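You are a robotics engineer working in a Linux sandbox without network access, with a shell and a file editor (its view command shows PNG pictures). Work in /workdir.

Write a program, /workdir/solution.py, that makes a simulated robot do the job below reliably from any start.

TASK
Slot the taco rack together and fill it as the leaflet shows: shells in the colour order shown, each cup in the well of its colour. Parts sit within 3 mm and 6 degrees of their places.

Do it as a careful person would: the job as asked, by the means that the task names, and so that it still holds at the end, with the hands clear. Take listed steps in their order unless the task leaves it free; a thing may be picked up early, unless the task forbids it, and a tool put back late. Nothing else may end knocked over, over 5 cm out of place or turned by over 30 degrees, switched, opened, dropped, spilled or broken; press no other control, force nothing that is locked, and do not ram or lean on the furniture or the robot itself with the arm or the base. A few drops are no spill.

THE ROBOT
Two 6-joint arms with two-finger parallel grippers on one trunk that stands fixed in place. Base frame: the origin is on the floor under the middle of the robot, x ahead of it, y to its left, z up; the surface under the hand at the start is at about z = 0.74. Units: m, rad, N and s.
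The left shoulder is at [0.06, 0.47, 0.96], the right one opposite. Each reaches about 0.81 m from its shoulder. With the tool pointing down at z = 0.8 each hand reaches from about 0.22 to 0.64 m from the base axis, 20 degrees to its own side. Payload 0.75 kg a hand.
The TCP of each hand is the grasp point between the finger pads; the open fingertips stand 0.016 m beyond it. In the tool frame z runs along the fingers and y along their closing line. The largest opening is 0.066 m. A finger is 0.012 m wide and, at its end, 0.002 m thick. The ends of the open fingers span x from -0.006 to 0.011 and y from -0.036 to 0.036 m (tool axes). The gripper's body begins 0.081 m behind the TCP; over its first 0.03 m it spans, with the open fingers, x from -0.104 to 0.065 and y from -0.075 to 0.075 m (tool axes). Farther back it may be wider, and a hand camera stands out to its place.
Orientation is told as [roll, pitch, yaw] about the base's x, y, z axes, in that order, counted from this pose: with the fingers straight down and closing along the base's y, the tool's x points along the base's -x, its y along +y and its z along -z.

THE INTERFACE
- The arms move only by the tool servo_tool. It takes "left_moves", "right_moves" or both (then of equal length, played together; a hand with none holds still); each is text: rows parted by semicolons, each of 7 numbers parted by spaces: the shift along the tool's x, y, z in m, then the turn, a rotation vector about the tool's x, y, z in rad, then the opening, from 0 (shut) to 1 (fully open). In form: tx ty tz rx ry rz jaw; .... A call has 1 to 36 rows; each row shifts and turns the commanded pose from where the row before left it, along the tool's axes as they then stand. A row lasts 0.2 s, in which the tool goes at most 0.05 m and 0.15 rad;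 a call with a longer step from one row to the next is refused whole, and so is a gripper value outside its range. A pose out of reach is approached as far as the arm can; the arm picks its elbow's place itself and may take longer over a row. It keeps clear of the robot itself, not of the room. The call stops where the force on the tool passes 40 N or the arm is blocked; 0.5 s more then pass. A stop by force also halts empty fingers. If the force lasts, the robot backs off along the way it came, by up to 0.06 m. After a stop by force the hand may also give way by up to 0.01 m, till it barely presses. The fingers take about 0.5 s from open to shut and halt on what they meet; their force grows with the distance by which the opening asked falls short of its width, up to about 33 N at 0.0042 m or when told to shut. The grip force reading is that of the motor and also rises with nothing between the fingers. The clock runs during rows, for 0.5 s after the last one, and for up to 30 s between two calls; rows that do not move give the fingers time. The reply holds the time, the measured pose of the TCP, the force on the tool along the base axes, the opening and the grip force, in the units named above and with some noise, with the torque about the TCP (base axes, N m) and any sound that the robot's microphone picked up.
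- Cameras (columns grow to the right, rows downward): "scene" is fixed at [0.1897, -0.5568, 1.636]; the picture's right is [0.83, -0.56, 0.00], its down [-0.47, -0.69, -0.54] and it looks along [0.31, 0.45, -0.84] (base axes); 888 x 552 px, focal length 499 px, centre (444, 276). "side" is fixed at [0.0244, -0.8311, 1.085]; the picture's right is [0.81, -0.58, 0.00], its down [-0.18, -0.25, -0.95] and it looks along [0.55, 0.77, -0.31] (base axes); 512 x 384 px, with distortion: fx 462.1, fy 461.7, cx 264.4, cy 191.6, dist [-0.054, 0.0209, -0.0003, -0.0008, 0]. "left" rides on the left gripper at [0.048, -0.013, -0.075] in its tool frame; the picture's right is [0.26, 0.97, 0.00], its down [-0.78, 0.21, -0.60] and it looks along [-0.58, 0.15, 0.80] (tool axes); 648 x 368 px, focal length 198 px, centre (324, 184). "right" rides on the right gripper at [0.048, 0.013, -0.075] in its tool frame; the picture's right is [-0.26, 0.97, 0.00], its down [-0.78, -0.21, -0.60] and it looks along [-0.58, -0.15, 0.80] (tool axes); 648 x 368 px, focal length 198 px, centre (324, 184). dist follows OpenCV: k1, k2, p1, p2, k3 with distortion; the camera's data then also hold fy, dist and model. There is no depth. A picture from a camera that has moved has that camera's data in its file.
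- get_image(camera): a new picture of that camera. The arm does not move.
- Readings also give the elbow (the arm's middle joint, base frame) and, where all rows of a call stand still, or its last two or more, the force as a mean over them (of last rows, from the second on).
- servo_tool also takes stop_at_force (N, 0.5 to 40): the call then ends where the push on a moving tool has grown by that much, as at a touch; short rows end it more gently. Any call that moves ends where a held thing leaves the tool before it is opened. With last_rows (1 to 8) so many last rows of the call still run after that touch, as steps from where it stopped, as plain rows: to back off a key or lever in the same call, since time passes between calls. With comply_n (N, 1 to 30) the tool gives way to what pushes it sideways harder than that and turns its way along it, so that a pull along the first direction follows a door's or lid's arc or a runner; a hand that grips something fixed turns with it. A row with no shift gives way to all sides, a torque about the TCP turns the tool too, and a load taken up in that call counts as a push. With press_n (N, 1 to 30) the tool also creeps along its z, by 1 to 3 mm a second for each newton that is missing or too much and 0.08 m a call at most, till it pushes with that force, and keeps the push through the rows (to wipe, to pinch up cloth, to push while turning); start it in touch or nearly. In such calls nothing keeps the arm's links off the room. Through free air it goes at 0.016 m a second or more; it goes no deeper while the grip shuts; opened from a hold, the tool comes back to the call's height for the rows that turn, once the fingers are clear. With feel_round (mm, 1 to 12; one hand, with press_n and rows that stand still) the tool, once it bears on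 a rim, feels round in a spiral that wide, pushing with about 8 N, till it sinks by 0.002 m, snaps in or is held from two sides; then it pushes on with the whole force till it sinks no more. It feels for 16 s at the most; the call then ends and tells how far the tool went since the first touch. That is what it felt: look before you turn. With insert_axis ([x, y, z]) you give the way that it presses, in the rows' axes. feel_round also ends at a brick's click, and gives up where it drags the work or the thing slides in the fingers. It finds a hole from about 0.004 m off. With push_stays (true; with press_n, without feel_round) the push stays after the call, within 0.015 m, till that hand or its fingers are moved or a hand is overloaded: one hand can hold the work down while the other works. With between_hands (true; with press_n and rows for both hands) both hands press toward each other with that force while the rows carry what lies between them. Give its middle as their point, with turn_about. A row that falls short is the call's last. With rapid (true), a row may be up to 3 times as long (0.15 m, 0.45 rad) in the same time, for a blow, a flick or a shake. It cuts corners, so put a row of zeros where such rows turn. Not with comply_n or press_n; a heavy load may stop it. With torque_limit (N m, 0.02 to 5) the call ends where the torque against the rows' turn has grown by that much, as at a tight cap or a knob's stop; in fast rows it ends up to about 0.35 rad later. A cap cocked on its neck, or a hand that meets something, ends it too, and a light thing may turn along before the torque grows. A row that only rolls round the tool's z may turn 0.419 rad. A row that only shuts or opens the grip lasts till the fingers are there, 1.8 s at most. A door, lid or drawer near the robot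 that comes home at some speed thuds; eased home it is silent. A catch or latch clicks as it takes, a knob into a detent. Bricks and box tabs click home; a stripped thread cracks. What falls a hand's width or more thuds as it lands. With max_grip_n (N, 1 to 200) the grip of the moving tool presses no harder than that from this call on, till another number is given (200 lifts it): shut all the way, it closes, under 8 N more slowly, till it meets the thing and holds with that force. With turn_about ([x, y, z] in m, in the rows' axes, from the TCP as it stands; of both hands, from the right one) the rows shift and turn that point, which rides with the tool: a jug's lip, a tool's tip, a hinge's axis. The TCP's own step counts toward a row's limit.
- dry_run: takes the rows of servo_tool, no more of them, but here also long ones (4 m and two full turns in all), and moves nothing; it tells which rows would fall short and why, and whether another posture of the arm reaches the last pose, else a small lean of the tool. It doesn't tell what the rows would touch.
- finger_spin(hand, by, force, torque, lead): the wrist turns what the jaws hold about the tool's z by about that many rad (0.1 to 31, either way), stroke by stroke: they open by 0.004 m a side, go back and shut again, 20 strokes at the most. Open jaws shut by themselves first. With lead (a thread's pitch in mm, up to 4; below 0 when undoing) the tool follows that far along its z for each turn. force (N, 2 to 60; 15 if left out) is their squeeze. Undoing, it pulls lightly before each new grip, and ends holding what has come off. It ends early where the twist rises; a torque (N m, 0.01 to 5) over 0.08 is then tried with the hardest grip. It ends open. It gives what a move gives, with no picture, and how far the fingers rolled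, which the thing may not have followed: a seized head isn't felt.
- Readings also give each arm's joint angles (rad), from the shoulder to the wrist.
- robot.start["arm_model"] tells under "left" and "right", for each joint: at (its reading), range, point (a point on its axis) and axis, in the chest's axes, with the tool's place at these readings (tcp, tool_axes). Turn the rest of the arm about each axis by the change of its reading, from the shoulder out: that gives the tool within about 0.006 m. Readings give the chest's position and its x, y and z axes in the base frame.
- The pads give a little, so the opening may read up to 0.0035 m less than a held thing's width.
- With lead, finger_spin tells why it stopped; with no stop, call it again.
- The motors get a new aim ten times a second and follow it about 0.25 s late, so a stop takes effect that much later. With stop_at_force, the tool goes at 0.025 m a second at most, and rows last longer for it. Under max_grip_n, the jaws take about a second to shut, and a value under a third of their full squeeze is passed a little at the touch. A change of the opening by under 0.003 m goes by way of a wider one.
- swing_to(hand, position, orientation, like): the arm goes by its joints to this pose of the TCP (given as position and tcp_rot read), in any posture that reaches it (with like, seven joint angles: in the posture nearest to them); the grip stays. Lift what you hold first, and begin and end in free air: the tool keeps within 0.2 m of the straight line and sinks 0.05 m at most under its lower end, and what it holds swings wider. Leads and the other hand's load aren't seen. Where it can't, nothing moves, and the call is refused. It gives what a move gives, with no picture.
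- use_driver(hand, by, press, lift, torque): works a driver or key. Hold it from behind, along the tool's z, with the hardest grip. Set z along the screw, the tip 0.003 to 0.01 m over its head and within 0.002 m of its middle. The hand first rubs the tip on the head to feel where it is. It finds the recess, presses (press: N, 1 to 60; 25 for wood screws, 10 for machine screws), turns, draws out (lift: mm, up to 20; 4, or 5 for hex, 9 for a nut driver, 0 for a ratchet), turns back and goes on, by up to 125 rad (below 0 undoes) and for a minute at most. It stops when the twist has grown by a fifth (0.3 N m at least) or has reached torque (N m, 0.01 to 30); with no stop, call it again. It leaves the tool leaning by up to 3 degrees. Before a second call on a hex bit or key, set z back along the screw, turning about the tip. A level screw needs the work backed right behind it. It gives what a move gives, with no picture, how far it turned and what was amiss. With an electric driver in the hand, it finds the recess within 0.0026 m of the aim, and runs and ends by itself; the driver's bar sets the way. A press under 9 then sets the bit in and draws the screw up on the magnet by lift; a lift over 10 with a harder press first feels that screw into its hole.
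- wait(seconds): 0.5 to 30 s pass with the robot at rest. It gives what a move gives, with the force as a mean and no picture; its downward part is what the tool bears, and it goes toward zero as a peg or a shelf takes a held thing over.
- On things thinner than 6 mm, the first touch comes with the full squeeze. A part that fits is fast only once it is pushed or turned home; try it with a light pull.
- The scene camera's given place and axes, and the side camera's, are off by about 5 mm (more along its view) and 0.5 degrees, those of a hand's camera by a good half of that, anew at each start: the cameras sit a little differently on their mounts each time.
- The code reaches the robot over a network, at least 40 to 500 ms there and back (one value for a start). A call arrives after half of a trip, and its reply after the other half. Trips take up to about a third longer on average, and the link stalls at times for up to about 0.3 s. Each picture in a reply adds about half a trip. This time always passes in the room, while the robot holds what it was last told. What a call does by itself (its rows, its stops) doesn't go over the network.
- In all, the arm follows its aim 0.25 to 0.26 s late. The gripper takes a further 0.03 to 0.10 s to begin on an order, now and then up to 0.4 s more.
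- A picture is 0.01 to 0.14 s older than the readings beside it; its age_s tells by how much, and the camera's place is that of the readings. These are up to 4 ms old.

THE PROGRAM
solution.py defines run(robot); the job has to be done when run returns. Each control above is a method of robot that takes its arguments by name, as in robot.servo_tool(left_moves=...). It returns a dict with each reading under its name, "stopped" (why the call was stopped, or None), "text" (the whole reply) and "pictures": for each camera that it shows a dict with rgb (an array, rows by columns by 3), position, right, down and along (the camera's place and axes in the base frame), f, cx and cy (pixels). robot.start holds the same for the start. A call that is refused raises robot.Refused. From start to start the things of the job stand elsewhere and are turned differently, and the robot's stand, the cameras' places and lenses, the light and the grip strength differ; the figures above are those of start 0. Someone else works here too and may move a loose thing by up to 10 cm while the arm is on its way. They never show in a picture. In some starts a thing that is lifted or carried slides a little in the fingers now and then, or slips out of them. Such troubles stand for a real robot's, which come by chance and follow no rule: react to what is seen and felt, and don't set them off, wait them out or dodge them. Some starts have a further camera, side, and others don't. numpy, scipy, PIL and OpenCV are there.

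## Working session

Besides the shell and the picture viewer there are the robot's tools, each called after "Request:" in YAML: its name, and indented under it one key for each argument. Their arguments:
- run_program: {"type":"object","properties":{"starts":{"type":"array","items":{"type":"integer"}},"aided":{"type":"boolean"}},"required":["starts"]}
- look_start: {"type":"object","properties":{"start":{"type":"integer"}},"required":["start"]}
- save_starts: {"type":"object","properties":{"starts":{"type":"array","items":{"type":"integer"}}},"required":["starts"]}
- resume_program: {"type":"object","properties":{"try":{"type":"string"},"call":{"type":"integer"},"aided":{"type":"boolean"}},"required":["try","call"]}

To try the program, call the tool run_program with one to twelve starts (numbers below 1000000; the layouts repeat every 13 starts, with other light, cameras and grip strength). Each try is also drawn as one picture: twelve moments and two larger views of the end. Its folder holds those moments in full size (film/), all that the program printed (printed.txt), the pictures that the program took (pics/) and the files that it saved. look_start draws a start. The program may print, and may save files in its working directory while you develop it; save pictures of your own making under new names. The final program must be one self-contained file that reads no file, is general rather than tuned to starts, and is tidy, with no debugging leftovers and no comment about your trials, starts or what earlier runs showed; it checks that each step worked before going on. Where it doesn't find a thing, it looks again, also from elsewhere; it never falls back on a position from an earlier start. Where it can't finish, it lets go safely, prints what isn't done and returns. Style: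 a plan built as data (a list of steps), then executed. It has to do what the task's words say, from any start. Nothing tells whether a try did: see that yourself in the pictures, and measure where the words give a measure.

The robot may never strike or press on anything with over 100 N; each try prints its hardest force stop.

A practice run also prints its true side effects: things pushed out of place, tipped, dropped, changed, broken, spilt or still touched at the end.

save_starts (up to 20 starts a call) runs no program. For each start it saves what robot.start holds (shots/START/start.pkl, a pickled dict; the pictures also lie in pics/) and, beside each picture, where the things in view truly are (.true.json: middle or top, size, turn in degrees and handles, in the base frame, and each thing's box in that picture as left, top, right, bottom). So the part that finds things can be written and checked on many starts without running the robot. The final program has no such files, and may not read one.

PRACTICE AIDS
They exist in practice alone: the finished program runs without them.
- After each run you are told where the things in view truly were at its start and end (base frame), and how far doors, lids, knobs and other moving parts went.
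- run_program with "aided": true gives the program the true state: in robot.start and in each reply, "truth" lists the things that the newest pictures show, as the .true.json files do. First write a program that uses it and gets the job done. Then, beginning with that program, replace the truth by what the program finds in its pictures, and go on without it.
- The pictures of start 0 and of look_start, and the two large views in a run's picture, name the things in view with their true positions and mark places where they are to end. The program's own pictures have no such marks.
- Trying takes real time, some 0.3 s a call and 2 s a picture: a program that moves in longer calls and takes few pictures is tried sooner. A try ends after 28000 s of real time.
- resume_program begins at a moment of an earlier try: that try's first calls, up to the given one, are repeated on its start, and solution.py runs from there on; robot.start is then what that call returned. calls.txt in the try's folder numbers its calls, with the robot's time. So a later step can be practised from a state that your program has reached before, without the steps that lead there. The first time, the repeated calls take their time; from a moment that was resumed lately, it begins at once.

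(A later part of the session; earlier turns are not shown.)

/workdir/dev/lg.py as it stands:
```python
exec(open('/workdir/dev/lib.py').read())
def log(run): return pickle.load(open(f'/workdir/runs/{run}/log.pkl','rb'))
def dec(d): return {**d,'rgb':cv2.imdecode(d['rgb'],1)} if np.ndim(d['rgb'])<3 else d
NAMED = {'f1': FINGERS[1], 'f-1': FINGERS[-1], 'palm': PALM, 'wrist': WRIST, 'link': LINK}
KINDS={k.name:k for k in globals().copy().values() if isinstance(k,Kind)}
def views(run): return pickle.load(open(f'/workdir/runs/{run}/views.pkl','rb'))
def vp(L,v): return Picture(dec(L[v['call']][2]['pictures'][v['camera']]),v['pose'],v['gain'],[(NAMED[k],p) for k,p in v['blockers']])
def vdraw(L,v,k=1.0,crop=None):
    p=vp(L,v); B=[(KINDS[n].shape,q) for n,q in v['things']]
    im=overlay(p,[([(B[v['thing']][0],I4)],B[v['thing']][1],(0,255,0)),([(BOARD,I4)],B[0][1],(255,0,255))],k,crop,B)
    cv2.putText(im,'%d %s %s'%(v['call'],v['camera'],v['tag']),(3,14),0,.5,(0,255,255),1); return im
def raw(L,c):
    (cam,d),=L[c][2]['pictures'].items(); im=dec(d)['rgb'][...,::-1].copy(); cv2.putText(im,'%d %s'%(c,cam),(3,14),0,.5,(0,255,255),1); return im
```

```bash
cd /workdir/dev && wc -l src/*.py hook.py lg.py lib.py mock.py && cat build.sh && cat src/a_geo.py src/b_shape.py src/c_kit.py
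```

```text
   113 src/a_geo.py
   120 src/b_shape.py
    97 src/c_kit.py
   320 src/d_vision.py
   276 src/e_arm.py
   161 src/f_things.py
   195 src/g_plan.py
   266 src/h_bench.py
   288 src/i_job.py
   131 hook.py
    13 lg.py
    72 lib.py
   114 mock.py
  2166 total
#!/bin/bash
cd /workdir/dev
if [ "$1" = final ]; then cat src/*.py > ../solution.py; else cat src/*.py hook.py "$@" > ../solution.py; fi
python -m py_compile ../solution.py && wc -l ../solution.py; rm -rf ../__pycache__
import itertools
from collections import namedtuple
from dataclasses import dataclass

import cv2
import numpy as np
from scipy.optimize import least_squares
from scipy.spatial.transform import Rotation

# ---------------------------------------------------------------- geometry

X, Y, Z = np.eye(3)
MM = 1e-3
DEG = np.pi / 180
SAME = np.eye(4)


def turn(vector):
    """The rotation matrix of a rotation vector."""
    return cv2.Rodrigues(np.asarray(vector, float))[0]


def about(axis, angles):
    """The rotation matrices about a unit axis, for an angle or an array of them."""
    angles, skew = np.asarray(angles)[..., None, None], np.cross(np.eye(3), axis)
    return np.eye(3) + np.sin(angles) * skew + (1 - np.cos(angles)) * (skew @ skew)


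def turn_of(rotation):
    """The rotation vector of a rotation matrix."""
    axis = (rotation - rotation.T)[[2, 0, 1], [1, 2, 0]] / 2
    sine, cosine = np.linalg.norm(axis), (np.trace(rotation) - 1) / 2
    if cosine < -0.9:
        return cv2.Rodrigues(rotation)[0].ravel()
    return axis * np.arctan2(sine, cosine) / max(sine, 1e-12)


def frame(position=(0, 0, 0), rotation=SAME[:3, :3]):
    """A pose, or an array of poses."""
    poses = np.zeros(np.broadcast_shapes(np.shape(position)[:-1], rotation.shape[:-2]) + (4, 4))
    poses[..., :3, :3], poses[..., :3, 3], poses[..., 3, 3] = rotation, position, 1
    return poses


def flat(x, y, z, yaw):
    return frame(np.stack(np.broadcast_arrays(x, y, z), -1), about(Z, yaw))


def inverse(poses):
    back = np.swapaxes(poses[..., :3, :3], -1, -2)
    return frame(-(back @ poses[..., :3, 3:])[..., 0], back)


def carry(poses, points):
    """Points as a pose places them, or as each of an array of poses does."""
    shifts = poses[:3, 3] if poses.ndim == 2 else poses[..., None, :3, 3]
    return np.asarray(points) @ np.swapaxes(poses[..., :3, :3], -1, -2) + shifts


def nudged(pose, step):
    """The pose shifted by step[:3] and turned by step[3:] about its own origin, in world axes."""
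    return frame(pose[:3, 3] + step[:3], turn(step[3:]) @ pose[:3, :3])


def raised(pose, height):
    return frame(Z * height) @ pose


def gap(start, end):
    """The step that nudges start onto end."""
    return np.r_[end[:3, 3] - start[:3, 3], turn_of(end[:3, :3] @ start[:3, :3].T)]


def between(start, end, share):
    return nudged(start, gap(start, end) * share)


def yaw_of(pose):
    return np.arctan2(pose[..., 1, 0], pose[..., 0, 0])


def lean_of(pose):
    return np.arccos(np.clip(pose[2, 2], -1, 1))


def wrap(angle, period=2 * np.pi):
    return (angle + period / 2) % period - period / 2


def unit(vectors):
    return vectors / np.maximum(np.linalg.norm(vectors, axis=-1, keepdims=True), 1e-12)


def norm(vector):
    return float(np.linalg.norm(vector))


def freedom(body, pivot, sizes):
    """Steps of a body (as columns) that come of shifts and turns of given sizes in the pivot's frame."""
    axes = pivot[:3, :3]
    steps = np.zeros((6, 6))
    steps[:3, :3] = steps[3:, 3:] = axes
    steps[:3, 3:] = np.cross(axes.T, body[:3, 3] - pivot[:3, 3]).T
    return steps * np.asarray(sizes)


def grid(x_range, y_range, pitch):
    return np.dstack(np.meshgrid(np.arange(*x_range, pitch), np.arange(*y_range, pitch))).reshape(-1, 2)


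def excess(value, limit, scale):
    """A cost that grows with the square of how far the value passes the limit."""
    return (np.maximum(value - limit, 0) / scale) ** 2


# ---------------------------------------------------------------- shapes

COMPASS = unit(np.array([way for way in itertools.product((-1, 0, 1), repeat=3) if any(way)], float))


class Shape:
    """A solid as polygons, with marks spaced along the edges that a camera can make out.

    A mark holds a point, the edge's direction, the normals of the faces on its two sides,
    the way out of its colour, and whether it shows even where it is no silhouette.
    """

    def __init__(self, faces, tone=None, lines=(), spacing=1.5 * MM, creases=True):
        faces = [np.asarray(face, float) for face in faces]
        normals = [unit(np.cross(face, np.roll(face, -1, 0)).sum(0)) for face in faces]
        self.corners = np.unique(np.vstack(faces or [np.zeros(3)]).round(6), axis=0)
        self.triangles = np.array([face[[0, i, i + 1]] for face in faces for i in range(1, len(face) - 1)])
        self.fans = np.array([len(face) - 2 for face in faces])
        self.normals = np.array(normals)
        self.radius = np.linalg.norm(self.corners, axis=1).max()
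        self.bounds = np.vstack([COMPASS, *normals[:8]])
        self.extents = (self.corners @ self.bounds.T).max(0)
        sides = {}
        for face, normal in zip(faces, normals):
            for a, b in zip(face, np.roll(face, -1, 0)):
                key = tuple(sorted((tuple(a.round(6)), tuple(b.round(6)))))
                sides.setdefault(key, []).append(normal)
        edges = [(a, b, n[0], n[1], unit(n[0] + n[1]), creases and n[0] @ n[1] < 0.5, tone, False)
                 for (a, b), n in sides.items() if tone and len(n) == 2 and n[0] @ n[1] < 0.99999]
        edges += [(a, b, normal, normal, out, True, colour, True) for a, b, normal, out, colour in lines]
        marks = []
        for a, b, *rest in edges:
            a, b = np.array(a), np.array(b)
            count = max(1, int(round(norm(b - a) / spacing)))
            marks += [(a + (b - a) * (i + 0.5) / count, (b - a) / count, *rest) for i in range(count)]
        columns = [np.array(column) for column in zip(*marks)] or [np.zeros((0, 3))] * 5 + [np.zeros(0, bool)] * 3
        self.point, self.along, self.left, self.right, self.out, self.crease, self.tone, self.painted = columns


def prism(outline, low, high, axes=(X, Y, Z)):
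    """The faces of an anticlockwise outline drawn out along the third axis."""
    under, over = (np.c_[outline, np.full(len(outline), level)] @ np.array(axes) for level in (low, high))
    walls = [[under[i - 1], under[i], over[i], over[i - 1]] for i in range(len(outline))]
    return [under[::-1], over] + walls


def plate(half, tone):
    """A flat part on edge, from the right half of its outline in mm; its origin is mid-bottom."""
    outline = np.vstack([half, np.array(half)[::-1] * [-1, 1]]) * MM
    return Shape(prism(outline, -PLATE / 2, PLATE / 2, (X, Z, -Y)), tone)


def skin(rings):
    """The faces that join rings of points, each anticlockwise seen from the next."""
    faces = [[a[i - 1], a[i], b[i], b[i - 1]] for a, b in zip(rings, rings[1:]) for i in range(len(a))]
    return faces + [rings[0][::-1], rings[-1]]


def circle(radius, centre=(0, 0), count=48):
    angles = np.arange(count) * 2 * np.pi / count
    return np.c_[np.cos(angles), np.sin(angles)] * radius + centre


def oblong(length, width, centre=(0, 0)):
    return np.array([(1, -1), (1, 1), (-1, 1), (-1, -1)]) * (length / 2, width / 2) + centre


def at_height(outline, height):
    return np.c_[outline, np.full(len(outline), height)]


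def drawn(outline, height, tone):
    """The lines round a level patch of one colour."""
    points = at_height(outline, height)
    return [(a, b, Z, unit(np.cross(b - a, Z)), tone) for a, b in zip(points, np.roll(points, -1, 0))]


def hidden(eye, points, bodies, slack=1.2 * MM):
    """Which points lie behind one of the bodies, given as (shape, pose), seen from the eye."""
    rays = points - eye
    lengths = np.linalg.norm(rays, axis=1)
    rays = rays / lengths[:, None]
    covered = np.zeros(len(points), bool)
    for shape, pose in bodies:
        centre = pose[:3, 3] - eye
        near = np.flatnonzero(~covered & (centre @ centre - (rays @ centre) ** 2 < shape.radius ** 2))
        if not len(near):
            continue
        local_eye = carry(inverse(pose), eye)
        firsts = np.cumsum(shape.fans) - shape.fans
        depths = ((shape.triangles[firsts, 0] - local_eye) * shape.normals).sum(1)
        front = depths < 0
        if not front.any():
            continue
        local = rays[near] @ pose[:3, :3]
        corners = shape.triangles[np.repeat(front, shape.fans)] - local_eye
        signs = [local @ np.cross(corners[:, i - 1], corners[:, i]).T > 0 for i in range(3)]
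        inside = ((signs[0] == signs[1]) & (signs[1] == signs[2])).astype(np.uint8)
        inside = np.add.reduceat(inside, np.cumsum(shape.fans[front]) - shape.fans[front], axis=1) % 2 == 1
        slopes = np.minimum(local @ shape.normals[front].T, -1e-9)
        covered[near] = (inside & (depths[front] / slopes < lengths[near, None] - slack)).any(1)
    return covered


def clearance(points, bodies):
    """About how far each set of points (the last but one axis) stays from the bodies."""
    least = np.ones(points.shape[:-2])
    for shape, pose in bodies:
        bounds = shape.bounds @ pose[:3, :3].T
        least = np.minimum(least, (points @ bounds.T - shape.extents - bounds @ pose[:3, 3]).max(-1).min(-1))
    return least


def spread_over(shape, spacing=0.012):
    """Points on a shape's edges, about the spacing apart."""
    shares = np.linspace(0, 1, 30)[:, None, None, None]
    points = (shape.triangles * shares + np.roll(shape.triangles, 1, 1) * (1 - shares)).reshape(-1, 3)
    return points[np.unique(np.floor(points / spacing), axis=0, return_index=True)[1]]


# ---------------------------------------------------------------- the kit, measured in m or mm

TABLE = 0.74
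TABLE_FRONT = 0.17
PLATE = 5 * MM
BOARD_SIZE = (0.340, 0.146, 0.018)
BOARD_TOP = BOARD_SIZE[2]
SLOTS = (-0.149, 0.077)
SLOT_SIZE = (6 * MM, 0.102)
WELLS = {'red': (0.1285, 0.035), 'green': (0.1285, -0.035)}
WELL_RADIUS = 0.024
RING_RADIUS = 0.0305


def make_board():
    length, width, _ = BOARD_SIZE
    bend = 0.010
    quarters = circle(bend, count=16)
    outline = np.vstack([np.roll(quarters, 4 - 4 * i, 0)[:5] + corner
                         for i, corner in enumerate(oblong(length - 2 * bend, width - 2 * bend))])
    lines = []
    for x in SLOTS:
        lines += drawn(oblong(*SLOT_SIZE, (x, 0)), BOARD_TOP, 'dark')
    for colour, centre in WELLS.items():
        lines += drawn(circle(RING_RADIUS, centre), BOARD_TOP, colour)
    return Shape(prism(outline, 0, BOARD_TOP), 'wood', lines, creases=False)


def make_cup(tone):
    profile = [(20.8, 0), (24, 11), (26.6, 27), (28, 40), (25, 40), (24.6, 35)]
    return Shape(skin([at_height(circle(r * MM, count=36), z * MM) for r, z in profile]), tone)


def make_shell(tone):
    rings, wall = [], 2.2
    for angle in np.linspace(0, np.pi, 25):
        x, z = -68 * np.cos(angle), 2.5 + 58.5 * abs(np.sin(angle)) ** 1.07
        y = 9.8 + 0.13 * z
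        half = [(9.8, 0), (y, z), (y - wall, z), (10.1 - wall, wall)]
        rings.append(np.array([(x, y, z) for y, z in half] + [(x, -y, z) for y, z in half[::-1]]) * MM)
    return Shape(skin(rings), tone, creases=False)


BOARD = make_board()
FOOT = plate([(48.3, 0), (50, 1.7), (50, 36.7), (44.7, 42), (35.1, 42), (33.6, 38.9), (33.6, 22), (27.2, 22),
              (27.2, 38.9), (25.7, 42)], 'orange')
RAIL = plate([(108, 0), (110, 3), (110, 15.7), (116.2, 15.7), (116.2, 3), (118.2, 0), (127, 0), (127, 38), (121, 44)]
             + [(bay + x, z) for bay in (75, 25) for x, z in
                ((18.3, 44), (15.4, 40.3), (11.6, 14), (-11.6, 14), (-15.4, 40.3), (-18.3, 44))], 'teal')
HOLDER = Shape(prism(oblong(0.080, 0.137), 0, 0.022))
LEAFLET = Shape(prism([(0, 0), (0.004, 0), (0.138, 0.265), (0.134, 0.265)], -0.21, 0.21, (X, Z, -Y)), 'paper', spacing=4 * MM)


def make_finger(side):
    """A finger, a little oversize, with its tip's inner edge in the plane y = 0."""
    sections = [(17, -2.5, 9.5, -0.7, 2.7), (-24, -17, 17, 2.8, 20.2), (-38, -22, 20.5, 4.3, 25),
                (-42.5, -24, 25, 4.8, 26.5), (-49, -26, 28.5, 5.3, 26.5), (-56, -28, 28, 6, 26.5),
                (-61, -28, 23, 6.3, 27), (-72, -28, 23, 6.3, 40)]
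    rings = [np.array([(back, inner, z), (back, outer, z), (front, outer, z), (front, inner, z)]) * [1, side, 1] * MM
             for z, back, front, inner, outer in sections]
    return Shape(skin([ring[::side] for ring in rings]))


def make_finger_edges(side):
    """The straight edges of a finger that its hand's camera sees against the table."""
    edges = [((-3.01, 0.26, 11.58), (-24.58, 6.23, -48.26), -X), ((9.03, 4.56, 10.41), (15.9, 19.15, -23.42), X + Y / 3),
             ((24.12, 8.71, -44.31), (23.95, 20.05, -42.66), X + Z), ((7.43, 0.01, 15.73), (-0.07, -0.2, 15.32), Z),
             ((5.98, 7.36, -55.81), (13.88, 7.56, -55.74), Z)]
    mirror = np.array([1, side, 1])
    return Shape([], lines=[(a * mirror * MM, b * mirror * MM, X - Z, out * mirror, 'grey') for a, b, out in edges],
                 spacing=0.7 * MM)


FINGERS = {side: make_finger(side) for side in (1, -1)}
FINGER_EDGES = {side: make_finger_edges(side) for side in (1, -1)}
PALM = Shape(prism(oblong(0.169, 0.150, (-0.0195, 0)), -0.130, -0.081))
WRIST = Shape(prism(circle(0.055, count=8), -0.260, -0.130))
LINK = Shape(prism(circle(0.05, count=8), -0.04, 0.33))
FURNITURE = [(Shape(prism(oblong(2, 3), TABLE - 0.04, TABLE)), SAME),
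             (Shape(prism(oblong(0.6, 3, (TABLE_FRONT - 0.31, 0)), 0, 0.82)), SAME)]
PALM_POINTS = np.vstack([spread_over(PALM, 0.03), WRIST.corners])
FINGER_POINTS = np.array([(3 + side * (5 + 0.28 * back), 2 + 0.39 * back, 15.5 - back)
                          for back in np.arange(0, 70, 7) for side in (-1, 1)]) * MM


def pair(fingers, width, tool=SAME):
    return [(shape, tool @ frame(Y * side * width / 2)) for side, shape in fingers.items()]


def hand_bodies(width, tool):
    return pair(FINGERS, width, tool) + [(PALM, tool), (WRIST, tool)]


def finger_points(width):
    return np.vstack([(FINGER_POINTS + Y * width / 2) * (1, side, 1) for side in (1, -1)])
```

```bash
cd /workdir/dev && cat src/d_vision.py
```

```text
# ---------------------------------------------------------------- pictures

TABLE_COLOUR = np.array([1.2, 1.0, 0.69])
# hue, its tolerance in degrees, and the saturations at which a tone begins and is certain
TONES = {'red': (0, 14, 0.15, 0.3), 'green': (115, 45, 0.1, 0.25), 'teal': (175, 35, 0.15, 0.3),
         'yellow': (42, 10, 0.55, 0.68), 'orange': (17, 10, 0.55, 0.7), 'wood': (21, 9, 0.1, 0.2),
         'table': (37, 10, 0.1, 0.2)}


def ramp(value, low, high):
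    return np.clip((value - low) / (high - low), 0, 1)


def lookup(image, pixels):
    """The image's values at pixel positions of any array shape."""
    grid = (pixels - 0.5).astype(np.float32).reshape(len(pixels), -1, 2)
    values = cv2.remap(image, grid, None, cv2.INTER_LINEAR, borderMode=cv2.BORDER_REPLICATE)
    return values.reshape(pixels.shape[:-1] + image.shape[2:])


def camera_pose(data):
    axes = np.array([data['right'], data['down'], data['along']]).T
    u, _, v = np.linalg.svd(axes)
    return frame(data['position'], u @ v)


class View:
    """A camera's pose and lens, and what may hide things from it."""

    def __init__(self, pose, f, centre, size, blockers=()):
        self.pose, self.f, self.centre, self.size, self.blockers = pose, f, centre, size, list(blockers)

    def project(self, points):
        local = carry(inverse(self.pose), points)
        return self.centre + self.f * local[..., :2] / np.maximum(local[..., 2:], 0.01)

    def frames(self, pixels, margin=0):
        return ((pixels > margin) & (pixels < self.size - margin)).all(-1)

    def shows(self, points, others=()):
        inside = self.frames(self.project(points), 4) & ((points - self.pose[:3, 3]) @ self.pose[:3, 2] > 0.02)
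        inside[inside] = ~hidden(self.pose[:3, 3], points[inside], self.blockers + list(others))
        return inside

    def range_to(self, pose):
        return norm(pose[:3, 3] - self.pose[:3, 3])


class Picture(View):
    """A view with its white-balanced picture."""

    def __init__(self, data, pose, gain=(1, 1, 1), blockers=()):
        rgb = np.asarray(data['rgb'])
        super().__init__(pose, data['f'], np.array([data['cx'], data['cy']]), np.array(rgb.shape[1::-1]), blockers)
        if 'dist' in data:
            lens = [np.array([[self.f, 0, data['cx']], [0, fy, data['cy']], [0, 0, 1]])
                    for fy in (data.get('fy', self.f), self.f)]
            rgb = cv2.undistort(rgb, lens[0], np.asarray(data['dist'], float), None, lens[1])
        rgb = rgb.astype(np.float32) / 255
        burnt = ramp(rgb.max(2, keepdims=True), 0.88, 0.98)
        self.rgb = rgb * (burnt + (1 - burnt) * np.float32(gain))
        self.maps = {}

    def table_gain(self):
        """The white balance that gives the table top its known colour."""
        spots = at_height(grid((0.22, 0.62), (-0.5, 0.45), 0.01), TABLE)
        colours = lookup(self.rgb, self.project(spots[self.shows(spots)]))
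        colours = colours[(colours[:, 0] > 1.2 * colours[:, 2]) & (colours[:, 1] > 0.2) & (colours.max(1) < 0.9)]
        if len(colours) < 50:
            return np.ones(3)
        return TABLE_COLOUR / np.median(colours / colours[:, 1:2], 0)

    def tone(self, name, blur=0):
        """How much each pixel is of the named colour, from 0 to 1."""
        if (name, blur) not in self.maps:
            self.maps[name, blur] = cv2.GaussianBlur(self.tone(name), (0, 0), blur) if blur else self.classify(name)
        return self.maps[name, blur]

    def classify(self, name):
        if 'planes' not in self.maps:
            smooth = cv2.GaussianBlur(self.rgb, (0, 0), 0.7)
            self.maps['planes'] = cv2.split(smooth) + cv2.split(cv2.cvtColor(smooth, cv2.COLOR_RGB2HSV))
        red, green, blue, hue, saturation, value = self.maps['planes']
        if name == 'dark':
            around = cv2.morphologyEx(value, cv2.MORPH_CLOSE, np.ones((17, 17)))
            return ramp(1 - value / (around + 0.01), 0.15, 0.45)
        if name == 'grey':
            return ramp(abs(red - blue) / (red + green + blue + 0.1), 0.11, 0.06) * ramp(value, 0.7, 0.5)
        if name == 'paper':
            return ramp(saturation, 0.32, 0.22) * ramp(value / np.median(value), 0.5, 0.7)
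        if name == 'purple':
            return (ramp((blue - green) / (green + 0.03), -0.04, 0.05) * ramp((red - green) / (green + 0.03), 0, 0.1)
                    * ramp(red / (blue + 0.01), 1.5, 1.25))
        middle, tolerance, faint, full = TONES[name]
        return (ramp(abs(wrap(hue - middle, 360)), 1.3 * tolerance, 0.7 * tolerance)
                * ramp(saturation, faint, full) * ramp(saturation * value, 0.02, 0.045)).astype(np.float32)


# ---------------------------------------------------------------- fitting shapes to pictures

Marks = namedtuple('Marks', 'point along out tone outline')
Fit = namedtuple('Fit', 'pose support count spread')


def visible_marks(picture, parts, pose, others=(), pitch=3.0):
    """The marks of a rigid group of parts, (shape, place in the group), that the picture should show."""
    bodies = [(shape, pose @ place) for shape, place in parts]
    found = []
    for (shape, place), (_, body) in zip(parts, bodies):
        sight = carry(inverse(body), picture.pose[:3, 3]) - shape.point
        left, right = (sight * shape.left).sum(1) > 0, (sight * shape.right).sum(1) > 0
        index = np.flatnonzero((left != right) | (left & shape.crease))
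        points = carry(body, shape.point[index])
        lengths = np.linalg.norm(picture.project(carry(body, shape.point[index] + shape.along[index]))
                                 - picture.project(points), axis=1)
        keep = np.diff(np.floor(np.cumsum(np.minimum(lengths / pitch, 1))), prepend=0) > 0
        keep[keep] = picture.shows(points[keep], bodies + list(others))
        index = index[keep]
        found.append((carry(place, shape.point[index]), unit(shape.along[index]) @ place[:3, :3].T,
                      shape.out[index] @ place[:3, :3].T, shape.tone[index],
                      (left != right)[index] | shape.painted[index]))
    return Marks(*(np.concatenate(column) for column in zip(*found)))


def cast(picture, marks, pose):
    """Where the marks fall in the picture, and their outward normals there."""
    pixels = picture.project(carry(pose, marks.point))
    along = unit(picture.project(carry(pose, marks.point + 0.2 * MM * marks.along)) - pixels)
    normals = along[:, ::-1] * [1, -1]
    out = picture.project(carry(pose, marks.point + 0.2 * MM * marks.out)) - pixels
    return pixels, normals * np.where((normals * out).sum(1, keepdims=True) < 0, -1, 1)


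def contrast(picture, marks, pixels, normals, reach):
    """How much more each outline mark has its colour just inside than just outside; pixels may hold many guesses."""
    scores = np.zeros(pixels.shape[:-1])
    for name in set(marks.tone[marks.outline]):
        chosen = marks.outline & (marks.tone == name)
        image, at, step = picture.tone(name, reach * 0.6), pixels[..., chosen, :], normals[chosen] * reach
        inner, outer = lookup(image, at - step), lookup(image, at + step)
        scores[..., chosen] = inner - outer if name != 'dark' else lookup(image, at) - lookup(image, at + 3 * step)
    return scores * picture.frames(pixels)


def search(picture, parts, pose, slack, others=(), rng=None, reaches=(6, 5, 4, 3, 2, 2, 1.5, 1.5)):
    """A rough fit by colour: guesses drawn within the slack close in on the best outline."""
    rng = rng or np.random.default_rng(0)
    mean, spread = np.zeros(slack.shape[1]), np.eye(slack.shape[1])
    for reach in reaches:
        here = nudged(pose, slack @ mean)
        marks = visible_marks(picture, parts, here, others, pitch=6.0)
        if marks.outline.sum() < 5:
            return here
        guesses = mean + rng.standard_normal((500, len(mean))) @ spread.T
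        steps = guesses @ slack.T
        offsets = marks.point @ pose[:3, :3].T
        angles = np.linalg.norm(steps[:, 3:], axis=1)[:, None, None] + 1e-9
        axes = steps[:, None, 3:] / angles
        swing = np.cross(axes, offsets)
        points = offsets + np.sin(angles) * swing + (1 - np.cos(angles)) * np.cross(axes, swing)
        pixels = picture.project(points + pose[:3, 3] + steps[:, None, :3])
        scores = contrast(picture, marks, pixels, cast(picture, marks, here)[1], reach).sum(1) / marks.outline.sum()
        best = guesses[np.argsort(0.004 * (guesses ** 2).sum(1) - scores)[:25]]
        mean = best[:10].mean(0)
        spread = np.linalg.cholesky(np.cov(best.T) * 1.2 + 0.15 * spread @ spread.T)
    return nudged(pose, slack @ mean)


def edge_offsets(picture, marks, pixels, normals, reach):
    """How far along its normal each mark's edge lies in the picture, and how clear it is."""
    offsets = np.arange(-reach - 2, reach + 2.1, 0.5)
    line = pixels[:, None] + normals[:, None] * offsets[:, None]
    across = normals[:, None, ::-1] * [1, -1]
    colour = sum(lookup(picture.rgb, line + across * k) for k in (-1, 0, 1)) / 3
    slope = colour[:, 2:] - colour[:, :-2]
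    shading = (slope * unit(colour[:, 1:-1] + 0.01)).sum(2)
    strength = np.sqrt(np.maximum(6 * (slope ** 2).sum(2) - 5.8 * shading ** 2, 0))
    strength /= colour.mean((1, 2))[:, None] + 0.1
    favour = np.ones_like(strength)
    for name in set(marks.tone[marks.outline]):
        chosen = marks.outline & (marks.tone == name)
        tone = lookup(picture.tone(name), line[chosen])
        drop = np.pad(tone[:, :-6] - tone[:, 6:], ((0, 0), (2, 2)), 'edge')
        favour[chosen] = (0.3 + ramp(drop, -0.1, 0.6)) * ((shading[chosen] > 0) if name == 'dark' else drop > -0.2)
    peaks = (strength[:, 1:-1] >= strength[:, :-2]) & (strength[:, 1:-1] > strength[:, 2:])
    score = (np.sqrt(strength) * favour)[:, 1:-1] * peaks * np.exp(-0.5 * (offsets[2:-2] / reach) ** 2)
    rows, best = np.arange(len(pixels)), score.argmax(1) + 1
    before, peak, after = (strength[rows, best + k] for k in (-1, 0, 1))
    shift = np.clip(0.25 * (before - after) / np.minimum(before - 2 * peak + after, -1e-6), -0.3, 0.3)
    return offsets[best + 1] + shift, ramp(peak, 0.015, 0.08) * np.minimum(favour[rows, best], 1) * peaks[rows, best - 1]


def coloured(picture, marks, pixels, normals):
    """Which marks have their colour close inside them."""
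    found = np.ones(len(pixels), bool)
    for name in set(marks.tone) - {'dark'}:
        chosen = marks.tone == name
        inside = pixels[chosen, None] - normals[chosen, None] * np.array([[1], [2.5], [5]])
        found[chosen] = lookup(picture.tone(name), inside).max(1) > 0.15
    return found


def leverage(view, marks, pose):
    """For each mark, how many pixels a step of the pose moves it across its edge."""
    pixels, normals = cast(view, marks, pose)
    points = carry(pose, marks.point)
    depths = (points - view.pose[:3, 3]) @ view.pose[:3, 2]
    pull = np.c_[normals * view.f, -(normals * (pixels - view.centre)).sum(1)] / depths[:, None]
    pull = pull @ view.pose[:3, :3].T
    return np.c_[pull, np.cross(points - pose[:3, 3], pull)]


def edge_terms(picture, marks, pose, reach):
    """For each mark: its leverage, its offset from its edge in the picture, and its weight."""
    offsets, weights = edge_offsets(picture, marks, *cast(picture, marks, pose), reach)
    return leverage(picture, marks, pose), offsets, weights * np.where(marks.outline, 1, 0.3)


def refine(picture, parts, prior, slack, start=None, others=(), reaches=(5, 4, 3, 2, 2, 1.5)):
    """A fine fit to the picture's edges; the prior pose may be off by the columns of slack."""
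    pose = prior if start is None else start
    u, sizes, _ = np.linalg.svd(slack, full_matrices=False)
    stiffness = u @ np.diag(1 / (sizes ** 2 + 1e-10)) @ u.T + 1e10 * (np.eye(6) - u @ u.T)
    for reach in reaches:
        marks = visible_marks(picture, parts, pose, others)
        if len(marks.point) < 8:
            return Fit(pose, 0.0, 0, slack @ slack.T)
        slopes, offsets, weights = edge_terms(picture, marks, pose, reach)
        step, scale = np.zeros(6), max(0.5, reach / 3)
        for _ in range(4):
            trust = weights / (1 + ((offsets - slopes @ step) / scale) ** 2) ** 2
            normal = (slopes.T * trust) @ slopes + stiffness
            step = np.linalg.solve(normal, slopes.T @ (trust * offsets) + stiffness @ gap(pose, prior))
        pose = nudged(pose, step)
    pixels, normals = cast(picture, marks, pose)
    agrees = (abs(offsets - slopes @ step) < 1.0) & (weights > 0.2) & coloured(picture, marks, pixels, normals)
    agrees = agrees[marks.outline]
    return Fit(pose, float(agrees.mean()) if len(agrees) else 0.0, int(agrees.sum()), np.linalg.inv(normal))


def locate(picture, parts, prior, slack, others=(), searches=2):
    """The best of several fits near a prior pose."""
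    rng = np.random.default_rng(0)
    starts = [prior] + [search(picture, parts, prior, slack, others, rng) for _ in range(searches)]
    fits = [refine(picture, parts, prior, slack, start, others, (3, 2.5, 2, 2, 1.5, 1.5)) for start in starts]
    return max(fits, key=lambda fit: fit.count * fit.support)


def clipped(polygon, near=0.015):
    """What is left of a polygon, in a camera's frame, ahead of that camera."""
    kept = []
    for a, b in zip(polygon, np.roll(polygon, -1, 0)):
        if a[2] > near:
            kept.append(a)
        if (a[2] > near) != (b[2] > near):
            kept.append(a + (b - a) * (near - a[2]) / (b[2] - a[2]))
    return np.array(kept)


def silhouette(view, bodies):
    mask = np.zeros(view.size[::-1], np.uint8)
    for shape, pose in bodies:
        triangles = carry(inverse(view.pose) @ pose, shape.triangles)
        ahead = (triangles[..., 2] > 0.015).sum(1)
        for polygon in [*triangles[ahead == 3], *map(clipped, triangles[ahead % 3 > 0])]:
            pixels = view.centre + view.f * polygon[:, :2] / polygon[:, 2:]
            cv2.fillConvexPoly(mask, np.round((pixels - 0.5) * 4).astype(np.int32), 1, shift=2)
    return mask


def likeness(picture, parts, pose, others=()):
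    """How well the parts' colours fill their silhouette and end there, from 0 to 1; what is hidden doesn't count."""
    whole = silhouette(picture, [(shape, pose @ place) for shape, place in parts if len(shape.tone)])
    tone = np.max([picture.tone(name) for shape, _ in parts for name in set(shape.tone) - {'dark'}], axis=0)
    nearer = [body for body in others if picture.range_to(body[1]) < picture.range_to(pose) and body[0] is not BOARD]
    shown = silhouette(picture, picture.blockers + nearer) == 0
    rim = max(2, int(0.12 * np.sqrt(whole.sum())))
    around = cv2.dilate(whole, np.ones((2 * rim + 1,) * 2)) > whole
    inside = tone[shown & (whole > 0)]
    return float(inside.sum() / (len(inside) + tone[shown & around].sum() + 0.15 * whole.sum() + 1))


def rough_guesses(picture, parts, rest, period, key, region):
    """Scored poses of the parts in one rest, with their key point wherever the region shows its colour."""
    tone, point = key
    bare = View(picture.pose, picture.f, picture.centre, picture.size)
    seeds = at_height(region, carry(rest, point)[2])
    pixels = picture.project(seeds)
    seeds = seeds[(lookup(picture.tone(tone, 1.0), pixels) > 0.25) & picture.frames(pixels)]
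    cells = np.unique(np.floor(seeds / 0.1), axis=0, return_inverse=True)[1].ravel()
    for cell in set(cells):
        middle = seeds[cells == cell].mean(0)
        shifts = seeds[cells == cell] - middle
        reach = float(np.clip(np.round(4 * MM * picture.f / norm(middle - picture.pose[:3, 3])), 2, 7))
        for yaw in np.arange(*period, 0.012 / max(shape.radius for shape, _ in parts)):
            pose = flat(0, 0, 0, yaw) @ rest
            pose[:3, 3] += middle - carry(pose, point)
            marks = visible_marks(bare, parts, pose, pitch=2 * reach)
            if marks.outline.sum() >= 8:
                pixels = picture.project(carry(pose, marks.point) + shifts[:, None])
                scores = contrast(picture, marks, pixels, cast(picture, marks, pose)[1], reach).sum(1)
                yield scores.max() / (marks.outline.sum() + 5), frame(shifts[scores.argmax()]) @ pose


def spot(picture, parts, rests, key, region, others=(), most=5):
    """(merit, pose) of the likeliest places of the parts in a region, each in one of the rests (pose, yaw range)."""
    guesses = [guess for rest, period in rests for guess in rough_guesses(picture, parts, rest, period, key, region)]
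    found, tried = [], []
    for score, pose in sorted(guesses, key=lambda guess: -guess[0]):
        if len(found) == most or score < 0.05:
            break
        if all(norm(pose[:3, 3] - other[:3, 3]) > 0.03 or abs(pose[:3, 2] @ other[:3, 2]) < 0.9 for other in tried):
            tried.append(pose)
            slack = freedom(pose, frame(pose[:3, 3]), [5 * MM, 5 * MM, 2 * MM, 0.3 * DEG, 0.3 * DEG, 5 * DEG])
            rough = search(picture, parts, pose, slack, others, reaches=(3, 2, 2, 1.5, 1.5))
            fit = refine(picture, parts, pose, slack, rough, others, reaches=(2, 2, 1.5))
            found.append((np.sqrt(fit.support * likeness(picture, parts, fit.pose, others)), fit.pose))
    return found
```

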